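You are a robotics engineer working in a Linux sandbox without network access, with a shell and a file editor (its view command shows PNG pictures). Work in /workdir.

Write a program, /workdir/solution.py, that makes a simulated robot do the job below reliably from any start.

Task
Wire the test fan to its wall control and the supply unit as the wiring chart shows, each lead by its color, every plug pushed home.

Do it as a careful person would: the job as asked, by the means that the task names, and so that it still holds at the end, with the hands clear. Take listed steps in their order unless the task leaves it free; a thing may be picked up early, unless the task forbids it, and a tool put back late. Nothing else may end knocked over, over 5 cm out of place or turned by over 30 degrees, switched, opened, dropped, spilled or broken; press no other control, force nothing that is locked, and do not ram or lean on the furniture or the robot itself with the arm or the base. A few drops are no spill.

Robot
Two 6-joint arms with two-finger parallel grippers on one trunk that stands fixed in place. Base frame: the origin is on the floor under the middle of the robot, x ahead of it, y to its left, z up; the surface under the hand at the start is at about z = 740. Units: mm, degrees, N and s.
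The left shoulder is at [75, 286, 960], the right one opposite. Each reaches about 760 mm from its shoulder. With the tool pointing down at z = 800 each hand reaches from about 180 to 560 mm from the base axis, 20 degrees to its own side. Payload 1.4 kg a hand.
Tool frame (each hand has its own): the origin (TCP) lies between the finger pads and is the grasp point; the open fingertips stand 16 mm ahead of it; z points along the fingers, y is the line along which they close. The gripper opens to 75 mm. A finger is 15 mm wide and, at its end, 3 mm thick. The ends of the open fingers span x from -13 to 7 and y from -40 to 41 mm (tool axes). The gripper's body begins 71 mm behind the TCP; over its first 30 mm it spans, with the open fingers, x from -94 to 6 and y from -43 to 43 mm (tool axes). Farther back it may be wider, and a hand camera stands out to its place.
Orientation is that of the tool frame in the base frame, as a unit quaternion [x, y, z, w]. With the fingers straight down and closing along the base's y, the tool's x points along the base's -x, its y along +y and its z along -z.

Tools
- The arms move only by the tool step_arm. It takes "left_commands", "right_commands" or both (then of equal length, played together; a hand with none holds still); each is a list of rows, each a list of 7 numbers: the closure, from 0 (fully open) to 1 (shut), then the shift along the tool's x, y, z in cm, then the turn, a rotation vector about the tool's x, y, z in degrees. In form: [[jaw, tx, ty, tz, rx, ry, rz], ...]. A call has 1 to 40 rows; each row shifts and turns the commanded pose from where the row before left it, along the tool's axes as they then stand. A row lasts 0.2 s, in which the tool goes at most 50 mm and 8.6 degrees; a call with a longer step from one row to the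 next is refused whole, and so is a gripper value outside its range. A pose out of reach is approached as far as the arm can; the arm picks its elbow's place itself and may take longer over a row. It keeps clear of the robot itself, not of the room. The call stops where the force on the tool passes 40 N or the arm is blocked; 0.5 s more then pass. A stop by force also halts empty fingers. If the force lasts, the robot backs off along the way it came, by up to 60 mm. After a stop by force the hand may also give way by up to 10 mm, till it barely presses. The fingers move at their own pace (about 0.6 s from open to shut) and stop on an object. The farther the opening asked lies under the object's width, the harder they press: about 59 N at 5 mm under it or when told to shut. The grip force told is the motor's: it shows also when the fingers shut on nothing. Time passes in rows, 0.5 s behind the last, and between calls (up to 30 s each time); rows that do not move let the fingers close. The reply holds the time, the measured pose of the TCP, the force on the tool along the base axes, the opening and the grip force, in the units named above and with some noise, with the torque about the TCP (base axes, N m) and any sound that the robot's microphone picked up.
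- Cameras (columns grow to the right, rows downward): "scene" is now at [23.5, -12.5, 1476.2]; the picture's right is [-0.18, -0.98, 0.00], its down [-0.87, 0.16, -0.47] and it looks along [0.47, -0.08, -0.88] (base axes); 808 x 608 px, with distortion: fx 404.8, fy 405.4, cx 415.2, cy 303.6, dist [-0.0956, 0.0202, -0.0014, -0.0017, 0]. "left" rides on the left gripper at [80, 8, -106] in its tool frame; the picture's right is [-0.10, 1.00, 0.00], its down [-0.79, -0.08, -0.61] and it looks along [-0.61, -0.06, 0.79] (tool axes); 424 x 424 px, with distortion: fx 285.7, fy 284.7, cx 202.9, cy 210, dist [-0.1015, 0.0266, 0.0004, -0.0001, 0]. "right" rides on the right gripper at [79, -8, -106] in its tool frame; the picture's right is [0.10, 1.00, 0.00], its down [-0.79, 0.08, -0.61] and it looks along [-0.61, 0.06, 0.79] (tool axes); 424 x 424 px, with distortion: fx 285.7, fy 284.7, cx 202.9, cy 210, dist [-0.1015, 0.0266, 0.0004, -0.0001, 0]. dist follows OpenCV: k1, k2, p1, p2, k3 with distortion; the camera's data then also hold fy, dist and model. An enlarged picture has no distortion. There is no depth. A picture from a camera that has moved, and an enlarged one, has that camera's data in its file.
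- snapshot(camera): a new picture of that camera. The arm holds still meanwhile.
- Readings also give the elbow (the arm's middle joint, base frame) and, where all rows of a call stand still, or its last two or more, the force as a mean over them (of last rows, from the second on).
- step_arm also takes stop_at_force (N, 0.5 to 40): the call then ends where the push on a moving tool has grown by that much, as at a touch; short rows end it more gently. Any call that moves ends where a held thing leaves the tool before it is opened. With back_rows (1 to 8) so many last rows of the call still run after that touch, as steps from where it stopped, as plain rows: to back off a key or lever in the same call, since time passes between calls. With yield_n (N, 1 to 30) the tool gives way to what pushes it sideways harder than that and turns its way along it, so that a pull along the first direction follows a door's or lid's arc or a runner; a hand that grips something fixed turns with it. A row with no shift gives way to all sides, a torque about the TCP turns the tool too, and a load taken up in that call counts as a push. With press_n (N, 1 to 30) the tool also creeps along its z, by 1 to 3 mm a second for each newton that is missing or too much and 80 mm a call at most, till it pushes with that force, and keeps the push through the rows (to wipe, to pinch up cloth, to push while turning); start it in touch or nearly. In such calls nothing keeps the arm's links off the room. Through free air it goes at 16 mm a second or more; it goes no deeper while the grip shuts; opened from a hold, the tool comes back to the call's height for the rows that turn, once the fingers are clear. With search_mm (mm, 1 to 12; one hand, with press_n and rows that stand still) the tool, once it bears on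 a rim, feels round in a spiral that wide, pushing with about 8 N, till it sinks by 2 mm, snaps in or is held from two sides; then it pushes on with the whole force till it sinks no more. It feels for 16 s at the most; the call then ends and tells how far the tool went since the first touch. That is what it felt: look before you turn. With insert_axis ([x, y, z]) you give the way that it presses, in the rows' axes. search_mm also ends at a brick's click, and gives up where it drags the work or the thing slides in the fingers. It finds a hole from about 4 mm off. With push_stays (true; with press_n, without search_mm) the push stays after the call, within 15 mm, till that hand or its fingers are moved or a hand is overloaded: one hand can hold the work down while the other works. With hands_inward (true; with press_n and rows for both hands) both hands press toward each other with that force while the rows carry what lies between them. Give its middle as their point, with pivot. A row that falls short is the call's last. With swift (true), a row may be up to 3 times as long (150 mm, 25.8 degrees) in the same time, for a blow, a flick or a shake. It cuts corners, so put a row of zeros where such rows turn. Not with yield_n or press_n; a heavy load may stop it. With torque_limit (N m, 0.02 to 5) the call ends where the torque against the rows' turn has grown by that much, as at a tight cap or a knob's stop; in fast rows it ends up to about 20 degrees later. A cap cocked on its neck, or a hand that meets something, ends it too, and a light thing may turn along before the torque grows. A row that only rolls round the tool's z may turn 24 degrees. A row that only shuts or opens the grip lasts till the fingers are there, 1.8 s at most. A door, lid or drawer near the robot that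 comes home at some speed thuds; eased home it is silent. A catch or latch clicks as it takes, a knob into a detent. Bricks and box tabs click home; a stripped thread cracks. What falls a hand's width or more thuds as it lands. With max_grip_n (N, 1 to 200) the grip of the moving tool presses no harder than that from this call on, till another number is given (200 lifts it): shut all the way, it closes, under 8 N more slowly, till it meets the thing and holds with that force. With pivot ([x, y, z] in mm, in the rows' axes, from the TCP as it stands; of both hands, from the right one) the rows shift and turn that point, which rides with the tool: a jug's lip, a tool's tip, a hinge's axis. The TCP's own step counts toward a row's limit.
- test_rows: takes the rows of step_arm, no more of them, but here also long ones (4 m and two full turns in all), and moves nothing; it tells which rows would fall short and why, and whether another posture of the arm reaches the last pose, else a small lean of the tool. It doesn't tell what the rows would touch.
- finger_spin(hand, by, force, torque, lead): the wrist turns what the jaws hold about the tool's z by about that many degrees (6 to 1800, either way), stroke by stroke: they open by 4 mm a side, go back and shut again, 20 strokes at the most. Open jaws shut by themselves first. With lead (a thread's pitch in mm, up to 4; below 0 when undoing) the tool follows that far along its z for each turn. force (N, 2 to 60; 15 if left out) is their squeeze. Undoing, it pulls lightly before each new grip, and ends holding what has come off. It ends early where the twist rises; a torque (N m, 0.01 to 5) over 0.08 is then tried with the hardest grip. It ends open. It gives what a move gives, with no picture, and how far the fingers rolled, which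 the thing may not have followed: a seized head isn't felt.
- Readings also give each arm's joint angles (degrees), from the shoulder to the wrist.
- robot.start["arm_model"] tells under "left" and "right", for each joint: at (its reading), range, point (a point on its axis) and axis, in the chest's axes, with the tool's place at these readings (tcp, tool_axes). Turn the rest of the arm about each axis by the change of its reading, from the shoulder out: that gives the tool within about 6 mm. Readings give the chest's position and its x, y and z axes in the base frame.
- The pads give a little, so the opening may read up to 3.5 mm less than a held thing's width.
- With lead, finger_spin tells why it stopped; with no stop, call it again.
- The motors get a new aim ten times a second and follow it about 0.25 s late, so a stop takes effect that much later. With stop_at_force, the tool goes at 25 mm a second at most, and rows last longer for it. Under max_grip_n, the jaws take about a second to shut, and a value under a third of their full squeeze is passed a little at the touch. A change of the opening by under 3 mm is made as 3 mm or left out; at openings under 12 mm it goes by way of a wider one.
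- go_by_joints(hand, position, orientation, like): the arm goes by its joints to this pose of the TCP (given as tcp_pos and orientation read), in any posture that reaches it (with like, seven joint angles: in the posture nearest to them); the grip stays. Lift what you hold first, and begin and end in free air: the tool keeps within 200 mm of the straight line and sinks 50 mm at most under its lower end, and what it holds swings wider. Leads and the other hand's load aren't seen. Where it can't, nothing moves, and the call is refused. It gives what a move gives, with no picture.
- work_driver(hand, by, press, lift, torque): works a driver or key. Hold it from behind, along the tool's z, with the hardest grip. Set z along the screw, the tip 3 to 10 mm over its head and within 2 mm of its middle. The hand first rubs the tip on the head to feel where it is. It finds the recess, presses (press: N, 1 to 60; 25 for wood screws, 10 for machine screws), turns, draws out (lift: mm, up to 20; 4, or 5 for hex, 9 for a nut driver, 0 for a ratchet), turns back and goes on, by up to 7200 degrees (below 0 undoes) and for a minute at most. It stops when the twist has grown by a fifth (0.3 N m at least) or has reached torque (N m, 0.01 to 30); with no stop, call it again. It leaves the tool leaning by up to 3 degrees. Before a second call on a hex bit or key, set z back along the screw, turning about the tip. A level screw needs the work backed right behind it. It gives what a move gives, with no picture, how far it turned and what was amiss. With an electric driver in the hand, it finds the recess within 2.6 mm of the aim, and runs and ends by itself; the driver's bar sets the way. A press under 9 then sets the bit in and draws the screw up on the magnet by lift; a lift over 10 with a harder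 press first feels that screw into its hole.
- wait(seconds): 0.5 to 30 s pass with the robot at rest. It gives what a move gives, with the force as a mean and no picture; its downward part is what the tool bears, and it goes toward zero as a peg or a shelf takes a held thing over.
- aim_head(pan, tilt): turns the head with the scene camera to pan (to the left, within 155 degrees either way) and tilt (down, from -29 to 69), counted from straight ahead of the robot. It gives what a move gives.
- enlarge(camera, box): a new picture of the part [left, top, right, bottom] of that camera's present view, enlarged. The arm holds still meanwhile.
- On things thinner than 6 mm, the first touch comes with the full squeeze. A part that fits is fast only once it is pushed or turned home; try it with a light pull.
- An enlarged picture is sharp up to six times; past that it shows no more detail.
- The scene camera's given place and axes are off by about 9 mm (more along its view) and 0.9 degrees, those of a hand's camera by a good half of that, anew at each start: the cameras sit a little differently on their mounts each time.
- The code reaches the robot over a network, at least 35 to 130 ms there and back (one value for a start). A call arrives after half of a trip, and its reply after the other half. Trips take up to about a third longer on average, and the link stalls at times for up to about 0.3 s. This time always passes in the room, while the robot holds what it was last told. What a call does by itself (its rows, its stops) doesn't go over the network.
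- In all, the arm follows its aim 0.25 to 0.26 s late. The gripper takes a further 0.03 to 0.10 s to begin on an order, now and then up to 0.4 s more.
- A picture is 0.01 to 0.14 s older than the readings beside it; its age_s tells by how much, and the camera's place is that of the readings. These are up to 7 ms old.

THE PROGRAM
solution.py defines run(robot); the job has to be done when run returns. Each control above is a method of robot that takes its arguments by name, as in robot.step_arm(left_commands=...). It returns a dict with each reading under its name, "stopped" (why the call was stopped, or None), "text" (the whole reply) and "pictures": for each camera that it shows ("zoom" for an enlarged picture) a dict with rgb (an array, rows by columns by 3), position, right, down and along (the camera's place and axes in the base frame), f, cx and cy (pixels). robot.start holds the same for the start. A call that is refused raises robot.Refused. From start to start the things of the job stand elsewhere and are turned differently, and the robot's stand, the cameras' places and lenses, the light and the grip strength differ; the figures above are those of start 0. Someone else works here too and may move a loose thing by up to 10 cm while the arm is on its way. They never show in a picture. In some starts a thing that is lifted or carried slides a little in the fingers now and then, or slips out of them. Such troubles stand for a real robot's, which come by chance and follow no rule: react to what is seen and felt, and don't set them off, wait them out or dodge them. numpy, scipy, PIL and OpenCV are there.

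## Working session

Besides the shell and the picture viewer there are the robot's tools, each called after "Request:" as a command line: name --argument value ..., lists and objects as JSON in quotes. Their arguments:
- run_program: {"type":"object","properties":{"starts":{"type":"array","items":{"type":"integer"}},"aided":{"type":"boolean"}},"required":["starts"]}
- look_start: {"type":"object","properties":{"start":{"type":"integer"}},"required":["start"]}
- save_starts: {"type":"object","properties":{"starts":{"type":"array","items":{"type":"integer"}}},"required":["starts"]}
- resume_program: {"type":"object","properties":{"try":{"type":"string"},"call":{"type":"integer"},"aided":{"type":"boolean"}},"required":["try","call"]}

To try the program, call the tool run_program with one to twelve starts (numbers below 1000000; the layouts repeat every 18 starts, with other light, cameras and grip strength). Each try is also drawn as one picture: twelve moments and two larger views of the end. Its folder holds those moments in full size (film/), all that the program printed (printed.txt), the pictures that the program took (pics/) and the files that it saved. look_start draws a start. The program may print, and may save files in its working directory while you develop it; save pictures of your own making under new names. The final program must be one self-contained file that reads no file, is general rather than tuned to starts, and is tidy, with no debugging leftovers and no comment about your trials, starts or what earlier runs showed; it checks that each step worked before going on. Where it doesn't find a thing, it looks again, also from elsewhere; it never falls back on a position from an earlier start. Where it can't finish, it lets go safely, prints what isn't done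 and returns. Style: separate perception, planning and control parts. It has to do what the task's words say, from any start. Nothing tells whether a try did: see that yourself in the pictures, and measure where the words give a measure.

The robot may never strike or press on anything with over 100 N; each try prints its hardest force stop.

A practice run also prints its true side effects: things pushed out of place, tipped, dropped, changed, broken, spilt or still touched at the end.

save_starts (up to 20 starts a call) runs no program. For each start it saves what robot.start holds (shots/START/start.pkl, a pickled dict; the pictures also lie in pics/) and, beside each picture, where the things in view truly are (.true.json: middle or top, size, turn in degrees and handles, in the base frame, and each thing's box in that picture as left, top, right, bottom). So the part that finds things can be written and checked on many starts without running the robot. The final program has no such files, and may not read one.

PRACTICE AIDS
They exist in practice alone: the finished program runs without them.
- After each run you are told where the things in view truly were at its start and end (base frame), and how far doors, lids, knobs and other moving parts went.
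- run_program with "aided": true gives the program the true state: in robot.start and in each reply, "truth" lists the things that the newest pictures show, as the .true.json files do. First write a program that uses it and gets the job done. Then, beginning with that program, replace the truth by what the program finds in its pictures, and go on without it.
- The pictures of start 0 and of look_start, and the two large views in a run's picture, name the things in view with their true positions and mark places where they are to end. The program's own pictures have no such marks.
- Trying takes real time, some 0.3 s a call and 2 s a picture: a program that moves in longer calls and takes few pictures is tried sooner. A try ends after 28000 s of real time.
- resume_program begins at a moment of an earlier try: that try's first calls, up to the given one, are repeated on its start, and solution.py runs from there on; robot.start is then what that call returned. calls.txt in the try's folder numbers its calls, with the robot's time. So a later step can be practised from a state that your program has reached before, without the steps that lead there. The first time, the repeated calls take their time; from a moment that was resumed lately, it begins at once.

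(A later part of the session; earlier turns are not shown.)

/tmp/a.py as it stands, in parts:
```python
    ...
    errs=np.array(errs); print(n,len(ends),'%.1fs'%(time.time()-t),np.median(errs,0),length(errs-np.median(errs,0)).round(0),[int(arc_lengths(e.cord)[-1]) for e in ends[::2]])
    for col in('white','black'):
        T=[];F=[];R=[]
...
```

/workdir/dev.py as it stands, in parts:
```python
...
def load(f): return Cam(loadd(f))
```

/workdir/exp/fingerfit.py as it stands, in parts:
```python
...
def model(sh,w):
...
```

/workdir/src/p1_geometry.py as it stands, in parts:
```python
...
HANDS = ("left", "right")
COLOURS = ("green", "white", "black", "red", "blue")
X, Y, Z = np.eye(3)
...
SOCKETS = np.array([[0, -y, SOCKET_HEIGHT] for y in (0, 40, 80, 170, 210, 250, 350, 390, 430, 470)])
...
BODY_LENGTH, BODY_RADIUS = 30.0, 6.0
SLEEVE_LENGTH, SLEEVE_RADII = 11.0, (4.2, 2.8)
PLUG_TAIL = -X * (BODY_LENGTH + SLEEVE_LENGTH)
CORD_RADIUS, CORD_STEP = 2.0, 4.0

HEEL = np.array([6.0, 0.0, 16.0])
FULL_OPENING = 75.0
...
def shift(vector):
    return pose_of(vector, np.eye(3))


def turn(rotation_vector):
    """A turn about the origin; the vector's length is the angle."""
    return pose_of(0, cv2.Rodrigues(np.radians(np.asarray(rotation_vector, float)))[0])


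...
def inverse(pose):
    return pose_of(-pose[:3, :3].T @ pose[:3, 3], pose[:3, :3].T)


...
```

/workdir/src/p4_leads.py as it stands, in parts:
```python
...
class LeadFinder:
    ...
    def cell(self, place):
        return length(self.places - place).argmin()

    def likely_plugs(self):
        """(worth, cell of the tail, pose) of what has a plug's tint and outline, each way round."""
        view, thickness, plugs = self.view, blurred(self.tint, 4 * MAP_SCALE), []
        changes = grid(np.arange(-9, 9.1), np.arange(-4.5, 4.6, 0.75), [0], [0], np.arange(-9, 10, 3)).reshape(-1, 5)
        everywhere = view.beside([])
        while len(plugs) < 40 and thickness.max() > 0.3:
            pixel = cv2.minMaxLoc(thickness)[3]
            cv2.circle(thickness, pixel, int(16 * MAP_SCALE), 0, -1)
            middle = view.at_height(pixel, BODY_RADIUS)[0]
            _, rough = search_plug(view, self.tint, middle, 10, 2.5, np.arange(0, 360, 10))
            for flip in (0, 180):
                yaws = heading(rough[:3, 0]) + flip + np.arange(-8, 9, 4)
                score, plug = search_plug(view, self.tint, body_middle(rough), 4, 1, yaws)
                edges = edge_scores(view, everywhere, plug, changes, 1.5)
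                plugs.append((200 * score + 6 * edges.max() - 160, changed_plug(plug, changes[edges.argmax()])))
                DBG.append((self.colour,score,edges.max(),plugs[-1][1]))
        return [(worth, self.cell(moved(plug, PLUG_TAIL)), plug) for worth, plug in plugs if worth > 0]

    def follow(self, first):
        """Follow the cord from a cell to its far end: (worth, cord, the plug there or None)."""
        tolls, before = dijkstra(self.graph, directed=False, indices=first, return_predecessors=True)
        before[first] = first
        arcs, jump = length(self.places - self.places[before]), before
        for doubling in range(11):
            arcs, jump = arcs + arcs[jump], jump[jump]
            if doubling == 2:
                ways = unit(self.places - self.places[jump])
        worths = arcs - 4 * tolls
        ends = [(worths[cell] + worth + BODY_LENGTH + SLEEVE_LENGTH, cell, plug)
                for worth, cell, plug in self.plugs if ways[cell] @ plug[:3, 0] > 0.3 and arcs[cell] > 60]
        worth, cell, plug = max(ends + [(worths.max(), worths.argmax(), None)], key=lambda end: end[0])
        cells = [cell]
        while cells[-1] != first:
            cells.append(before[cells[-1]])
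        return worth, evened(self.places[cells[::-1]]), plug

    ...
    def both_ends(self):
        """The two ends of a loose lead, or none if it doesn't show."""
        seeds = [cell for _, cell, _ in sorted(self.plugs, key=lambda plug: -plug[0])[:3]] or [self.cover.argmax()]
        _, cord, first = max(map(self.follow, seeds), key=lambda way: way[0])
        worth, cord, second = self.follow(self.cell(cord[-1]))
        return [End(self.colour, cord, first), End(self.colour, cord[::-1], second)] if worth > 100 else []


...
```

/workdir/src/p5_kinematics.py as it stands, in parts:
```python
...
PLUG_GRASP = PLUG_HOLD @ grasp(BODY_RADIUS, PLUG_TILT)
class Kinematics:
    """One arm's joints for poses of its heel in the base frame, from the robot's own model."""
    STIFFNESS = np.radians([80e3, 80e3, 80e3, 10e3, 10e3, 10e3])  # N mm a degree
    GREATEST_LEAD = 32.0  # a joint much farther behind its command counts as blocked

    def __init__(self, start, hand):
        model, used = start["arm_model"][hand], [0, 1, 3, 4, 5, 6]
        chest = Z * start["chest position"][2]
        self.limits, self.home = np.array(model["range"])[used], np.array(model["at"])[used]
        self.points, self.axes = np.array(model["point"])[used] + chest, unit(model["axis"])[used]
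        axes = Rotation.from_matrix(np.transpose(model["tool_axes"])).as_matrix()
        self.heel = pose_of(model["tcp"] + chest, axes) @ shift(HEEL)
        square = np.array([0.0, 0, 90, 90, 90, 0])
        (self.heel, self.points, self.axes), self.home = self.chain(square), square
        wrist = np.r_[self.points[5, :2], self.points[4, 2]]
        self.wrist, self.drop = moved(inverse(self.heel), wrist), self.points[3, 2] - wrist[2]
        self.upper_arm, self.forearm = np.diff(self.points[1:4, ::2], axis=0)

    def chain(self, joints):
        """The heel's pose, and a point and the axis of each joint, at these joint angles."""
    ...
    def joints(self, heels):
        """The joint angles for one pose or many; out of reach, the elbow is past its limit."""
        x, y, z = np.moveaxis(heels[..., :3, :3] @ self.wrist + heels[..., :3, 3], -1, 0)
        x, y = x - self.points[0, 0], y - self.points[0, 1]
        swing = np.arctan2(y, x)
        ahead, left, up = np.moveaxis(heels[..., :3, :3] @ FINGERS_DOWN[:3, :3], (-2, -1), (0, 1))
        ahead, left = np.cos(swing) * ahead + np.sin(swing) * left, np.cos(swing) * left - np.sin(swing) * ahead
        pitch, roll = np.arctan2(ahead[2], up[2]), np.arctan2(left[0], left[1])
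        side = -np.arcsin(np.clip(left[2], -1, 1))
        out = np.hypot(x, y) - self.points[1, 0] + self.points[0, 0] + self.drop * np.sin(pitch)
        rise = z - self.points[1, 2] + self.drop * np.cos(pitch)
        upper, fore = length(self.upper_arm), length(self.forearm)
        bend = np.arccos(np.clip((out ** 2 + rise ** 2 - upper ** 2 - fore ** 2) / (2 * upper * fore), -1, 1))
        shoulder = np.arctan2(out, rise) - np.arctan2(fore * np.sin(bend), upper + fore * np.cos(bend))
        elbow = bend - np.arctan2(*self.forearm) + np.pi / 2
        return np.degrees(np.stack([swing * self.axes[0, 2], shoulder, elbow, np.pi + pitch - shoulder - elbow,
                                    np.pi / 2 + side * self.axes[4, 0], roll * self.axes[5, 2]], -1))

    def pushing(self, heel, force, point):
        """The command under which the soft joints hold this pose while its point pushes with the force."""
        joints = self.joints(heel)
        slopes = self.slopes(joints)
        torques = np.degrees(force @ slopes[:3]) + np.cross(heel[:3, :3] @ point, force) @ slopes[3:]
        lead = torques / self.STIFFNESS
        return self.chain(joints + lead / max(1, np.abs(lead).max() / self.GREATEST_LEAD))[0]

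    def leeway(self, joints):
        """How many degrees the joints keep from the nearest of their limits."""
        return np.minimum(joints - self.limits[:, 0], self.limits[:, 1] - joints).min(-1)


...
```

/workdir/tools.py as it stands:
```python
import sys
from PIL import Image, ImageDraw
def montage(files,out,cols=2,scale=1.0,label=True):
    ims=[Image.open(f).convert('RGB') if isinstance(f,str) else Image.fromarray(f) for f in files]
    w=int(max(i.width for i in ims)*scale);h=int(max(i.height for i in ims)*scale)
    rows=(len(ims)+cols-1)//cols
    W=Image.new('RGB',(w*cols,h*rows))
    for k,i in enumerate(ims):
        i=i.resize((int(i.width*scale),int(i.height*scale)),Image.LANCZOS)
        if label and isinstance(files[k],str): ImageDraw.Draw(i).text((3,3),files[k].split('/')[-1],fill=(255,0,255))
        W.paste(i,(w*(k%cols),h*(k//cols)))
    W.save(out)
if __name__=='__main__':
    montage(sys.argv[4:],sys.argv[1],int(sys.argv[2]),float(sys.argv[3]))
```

View /workdir/pics/m.png

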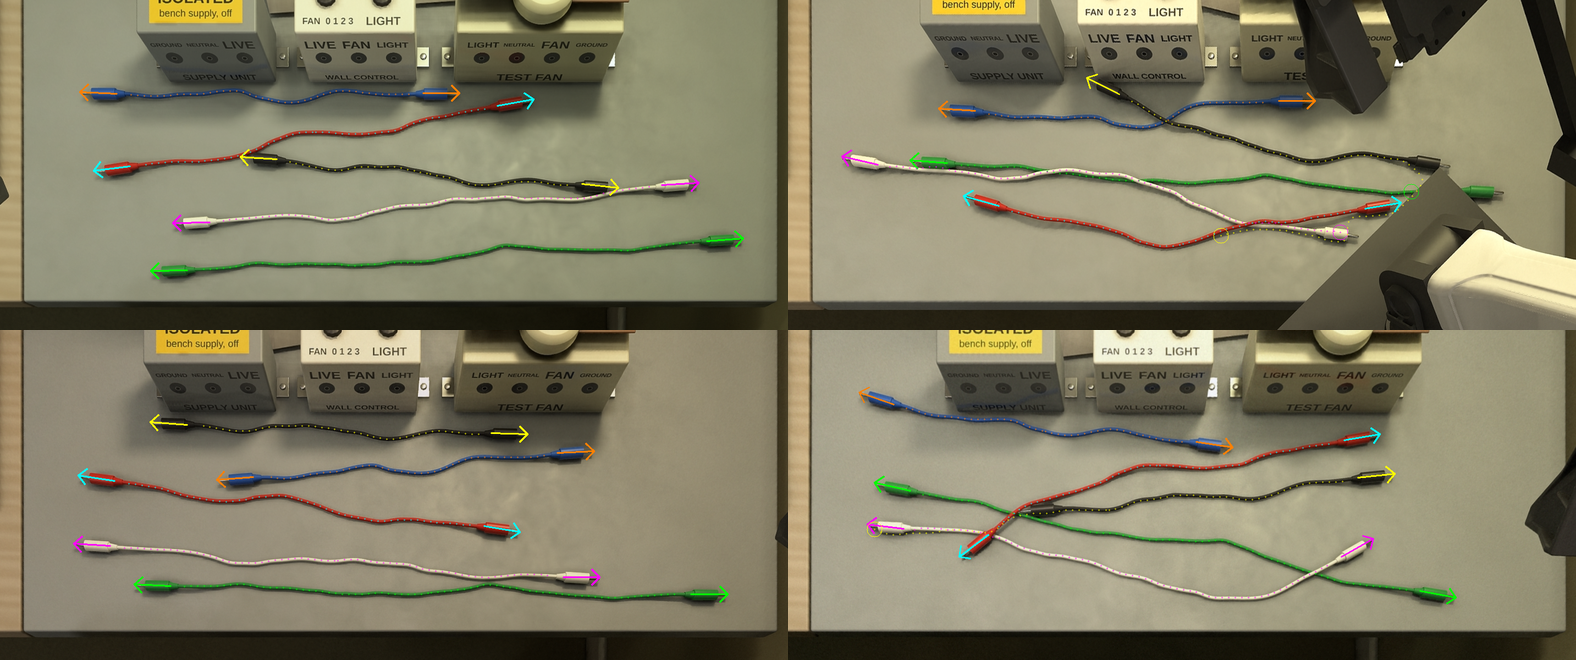

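```bash
cd /workdir && python3 - <<'EOF'
p='/workdir/src/p1_geometry.py'; s=open(p).read()
s=s.replace("CORD_RADIUS, CORD_STEP = 2.0, 4.0\n",'CORD_RADIUS, CORD_STEP = 2.0, 4.0\nCORD_LENGTHS = {"black": 340, "blue": 340, "red": 420, "white": 520, "green": 600}\n')
s=s.replace('COLOURS = ("green", "white", "black", "red", "blue")','COLOURS = ("black", "blue", "red", "white", "green")')
open(p,'w').write(s)
p='/workdir/src/p4_leads.py'; s=open(p).read()
s=s.replace("        worths = arcs - 4 * tolls\n","        worths = np.minimum(arcs, 2 * CORD_LENGTHS[self.colour] + 20 - arcs) - 3 * tolls\n")
s=s.replace("worths[cell] + worth + BODY_LENGTH + SLEEVE_LENGTH, cell","worths[cell] + worth, cell")
s=s.replace("                DBG.append((self.colour,score,edges.max(),plugs[-1][1]))\n","")
open(p,'w').write(s)
EOF
sed -i "s/for col in('white','black')/for col in()/" /tmp/a.py; echo "pickle.dump({k:(b,[(e.colour,e.cord,e.plug) for e in E]) for k,(b,E) in out.items()},open('/workdir/exp/ends013.pkl','wb'))" >> /tmp/a.py; cp /tmp/a.py exp/t_leads.py; python3 /tmp/a.py; ls runs/012_start7/film; python3 -c "
from PIL import Image; import glob
print([Image.open(f).size for f in sorted(glob.glob('/workdir/runs/012_start7/film/*'))][:3], Image.open('/workdir/runs/012_start7/film.png').size)"
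```

```text
18 10 4.8s [13.1  -3.83 16.8 ] [6. 2. 4. 2. 4. 2. 5. 3. 6. 4.] [335, 339, 419, 515, 595]
missing red
19 10 4.6s [-4.55  1.94 19.1 ] [7. 5. 4. 2. 4. 5. 3. 2. 5.] [335, 339, 395, 519, 595]
20 10 4.6s [ 9.65  4.34 10.32] [2. 1. 1. 2. 2. 2. 3. 3. 4. 3.] [339, 339, 419, 519, 595]
21 10 4.4s [8.34 6.49 5.82] [4. 1. 3. 1. 4. 2. 5. 3. 4. 2.] [339, 335, 419, 519, 599]
missing black
missing white
missing green
22 10 4.4s [6.97 8.24 1.91] [3. 6. 1. 7. 2. 4. 1.] [319, 339, 419, 443, 575]
24 10 4.4s [19.15 -2.02  2.09] [1. 3. 1. 3. 1. 2. 2. 4. 4. 1.] [339, 343, 423, 515, 595]
missing black
27 10 4.5s [7.33 2.33 3.72] [ 4.  7.  2. 12.  2.  3. 11.  6.  9.] [319, 339, 419, 519, 599]
29 10 4.3s [-1.88  6.03 -5.93] [2. 3. 3. 2. 3. 2. 4. 3. 2. 4.] [339, 335, 419, 515, 595]
30 10 4.6s [ 14.46  -2.09 -12.15] [2. 1. 1. 1. 1. 2. 2. 3. 3. 2.] [335, 335, 419, 519, 595]
31 10 4.8s [ -4.06 -17.18  -3.14] [2. 5. 3. 3. 2. 5. 4. 4. 4. 6.] [335, 335, 419, 515, 599]
33 10 4.8s [ 15.7    0.38 -17.23] [2. 6. 2. 9. 5. 5. 5. 7. 6. 7.] [339, 339, 419, 515, 599]
34 10 4.9s [-11.21  -8.83   5.3 ] [10.  2.  9.  3.  9.  4. 12.  6. 11.  8.] [339, 339, 419, 519, 595]
00_0s.png
01_7s.png
02_28s.png
03_45s.png
04_56s.png
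05_73s.png
06_90s.png
07_108s.png
08_123s.png
09_130s.png
10_165s.png
11_185s.png
[(640, 400), (640, 400), (640, 400)] (1280, 1000)
```

View /workdir/runs/012_start7/film.png

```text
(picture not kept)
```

```bash
cd /workdir
python3 - <<'EOF'
p='/workdir/src/p4_leads.py'; s=open(p).read()
s=s.replace('''        _, cord, first = max(map(self.follow, seeds), key=lambda way: way[0])
''','''        _, cord, _ = max(map(self.follow, seeds), key=lambda way: way[0])
        _, cord, first = self.follow(self.cell(cord[-1]))
''')
open(p,'w').write(s)
p='/workdir/src/p5_kinematics.py'; s=open(p).read()
s=s.replace('''        elbow = bend - np.arctan2(*self.forearm) + np.pi / 2
''','''        elbow = bend - np.arctan2(*self.forearm) + np.pi / 2 - np.maximum(np.hypot(out, rise) - upper - fore, 0) / 100
''')
s=s.replace('''        self.points, self.axes = np.array(model["point"])''','''        self.limits[2, 0] = self.STRAIGHTEST_ELBOW
        self.points, self.axes = np.array(model["point"])''')
s=s.replace('''    GREATEST_LEAD = 32.0  # a joint much farther behind its command counts as blocked
''','''    GREATEST_LEAD = 26.5  # a joint much farther behind its command counts as blocked
    STRAIGHTEST_ELBOW = 28.0
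''')
old=s[s.index('    def pushing'):s.index('    def leeway')]
new='''    def lead(self, heel, force, point):
        """How far the soft joints' commands must lead for this point of the heel frame to push with the force."""
        slopes = self.slopes(self.joints(heel))
        return (np.degrees(force @ slopes[:3]) + np.cross(heel[:3, :3] @ point, force) @ slopes[3:]) / self.STIFFNESS

    def pushing(self, heel, force, point):
        """The command that holds this pose while its point pushes with the force, or as hard as the joints may."""
        lead = self.lead(heel, force, point)
        return self.chain(self.joints(heel) + lead / max(1, np.abs(lead).max() / self.GREATEST_LEAD))[0]

'''
s=s.replace(old,new)
open(p,'w').write(s)
EOF
python3 exp/t_leads.py | cut -c1-20,50-; cat > /tmp/b.py <<'EOF'
exec(open('/workdir/dev2.py').read())
st=pickle.load(open('/workdir/shots/0/start.pkl','rb')); K={h:Kinematics(st,h) for h in HANDS}
print(K['left'].limits.T,K['left'].wrist,K['left'].drop,K['left'].points)
E=pickle.load(open('/workdir/exp/ends013.pkl','rb'))
for n,b in((14,inverse(shift((440,286,740)))),(9,E[9][0]),(4,E[4][0])):
  for h in HANDS:
    for k in(0,1,3,5,7,9):
        out=[]
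        for r in(-40,-30,-20,-10,0,10,20,30,40):
            p=inverse(b)@shift(SOCKETS[k])@turn(X*r)@PLUG_GRASP; q=K[h].joints(p); l=K[h].lead(p,b[0,:3],inverse(PLUG_GRASP)[:3,3]); cap=26.5/abs(l).max()
            p2=inverse(b)@shift(SOCKETS[k]+(-45,0,45))@turn(X*r)@PLUG_GRASP
            lw=min(K[h].leeway(q),K[h].leeway(q+l*min(cap,30)),K[h].leeway(K[h].joints(p2)))
            out.append('%2d/%2d'%(cap,lw) if lw>0 else '  -  ')
        if any('/' in o for o in out): print(n,h[0],k,' '.join(out))
EOF
python3 /tmp/b.py
```

```text
18 10 5.3s [13.1  -3 3. 5. 4. 6.] [339, 339, 419, 515, 595]
missing red
19 10 5.1s [-4.55  1 5. 5. 2.] [335, 339, 399, 515, 599]
20 10 5.5s [ 9.65  4 3. 3. 3. 4.] [339, 339, 419, 519, 595]
21 10 5.3s [8.34 6.4 5. 2. 4.] [339, 335, 419, 523, 599]
missing black
missing white
missing green
22 10 5.3s [6.97 8.2] [323, 339, 419, 495, 579]
24 10 5.2s [19.15 -2 4. 2. 1. 4.] [339, 343, 427, 519, 595]
27 10 5.2s [6.1  2.3 5. 7. 8.] [339, 343, 415, 519, 599]
29 10 4.6s [-1.88  6 3. 4. 4. 2.] [339, 335, 419, 515, 595]
30 10 4.9s [ 14.46   1. 3. 2. 2. 3.] [335, 339, 419, 519, 595]
31 10 5.0s [ -4.06 - 2. 4. 4. 6. 4.] [335, 335, 419, 515, 599]
33 10 4.8s [ 15.7    5. 7. 5. 7. 6.] [339, 339, 419, 515, 599]
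34 10 5.1s [-11.21  .  4.  9.  6. 12.  8. 11.] [339, 339, 419, 519, 595]
[[-148.  -88.   28.  -88.    2. -118.]
 [ 173.  118.  175.   88.  178.  118.]] [ -49.98    0.07 -182.28] 74.04307956657385 [[  60.    300.    919.1 ]
 [  80.03  299.99  960.  ]
 [  80.    299.95 1224.  ]
 [ 325.    299.93 1283.99]
 [ 364.51  299.96 1209.94]
 [ 324.94  299.99 1174.68]]
14 l 0 26/25 23/24 21/24 21/23 20/24 21/25 22/26 24/27 26/30
14 l 1 25/21 23/21 21/22 21/23 21/25 21/27 22/30 24/33 27/37
14 l 3 27/15 25/24 24/29 24/34 24/40 25/46 27/38 29/29 33/21
14 l 5 31/18 28/30 27/40 27/47 27/46 29/38 31/30 34/23 38/16
14 l 7 32/37 34/49 34/45 34/40 35/34 36/27 37/ 1   -     -  
14 l 9 31/49 32/45 33/41 34/26   -     -     -     -     -  
14 r 0   -     -     -     -     -     -     -   31/ 8 30/28
14 r 1   -     -     -     -     -     -   32/12 31/32 30/44
14 r 3   -     -     -   37/21 35/34 35/39 35/45 34/50 32/39
14 r 5   -   38/19 35/26 32/32 31/38 30/45 31/50 32/38 34/27
14 r 7 34/20 30/28 27/37 26/46 24/42 24/36 24/30 25/25 28/15
14 r 9 30/28 26/38 24/40 23/35 22/30 22/27 22/23 23/20 26/18
9 l 0 27/29 24/38 23/45 22/52 22/58 23/57 24/49 26/40 28/32
9 l 1 28/29 25/38 23/47 23/55 23/61 24/53 25/45 27/36 30/28
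9 l 3 32/36 29/47 27/57 26/49 27/39 27/26 29/ 7   -     -  
9 l 5 34/47 32/47 30/37 29/23 29/ 0   -     -     -     -  
9 l 7 32/ 1   -     -     -     -     -     -     -     -  
9 r 0   -     -     -     -     -   29/ 9 30/27 31/39 34/47
9 r 1   -     -     -     -   28/11 28/28 28/40 30/49 33/46
9 r 3 32/ 8 29/24 26/36 25/46 24/54 24/61 24/53 26/44 28/34
9 r 5 29/30 26/38 24/47 23/55 22/62 22/56 23/49 24/42 26/33
9 r 7 26/42 24/51 22/54 21/52 20/51 21/50 21/49 23/47 25/43
9 r 9 26/42 23/47 22/49 21/49 20/50 21/52 22/53 23/53 26/44
4 r 0   -     -     -     -     -   32/21 32/37 31/41 30/45
4 r 1   -     -     -     -   33/21 33/34 32/39 31/43 31/47
4 r 3 35/ 2 36/18 37/24 35/29 34/35 33/41 33/47 34/38 33/25
4 r 5 40/14 36/21 33/28 30/35 29/42 28/41 28/34 29/26 32/14
4 r 7 31/24 28/34 25/35 24/30 22/25 22/20 22/16 24/13 26/10
4 r 9 27/29 24/25 22/22 21/20 21/18 21/16 21/15 23/15 26/15
```

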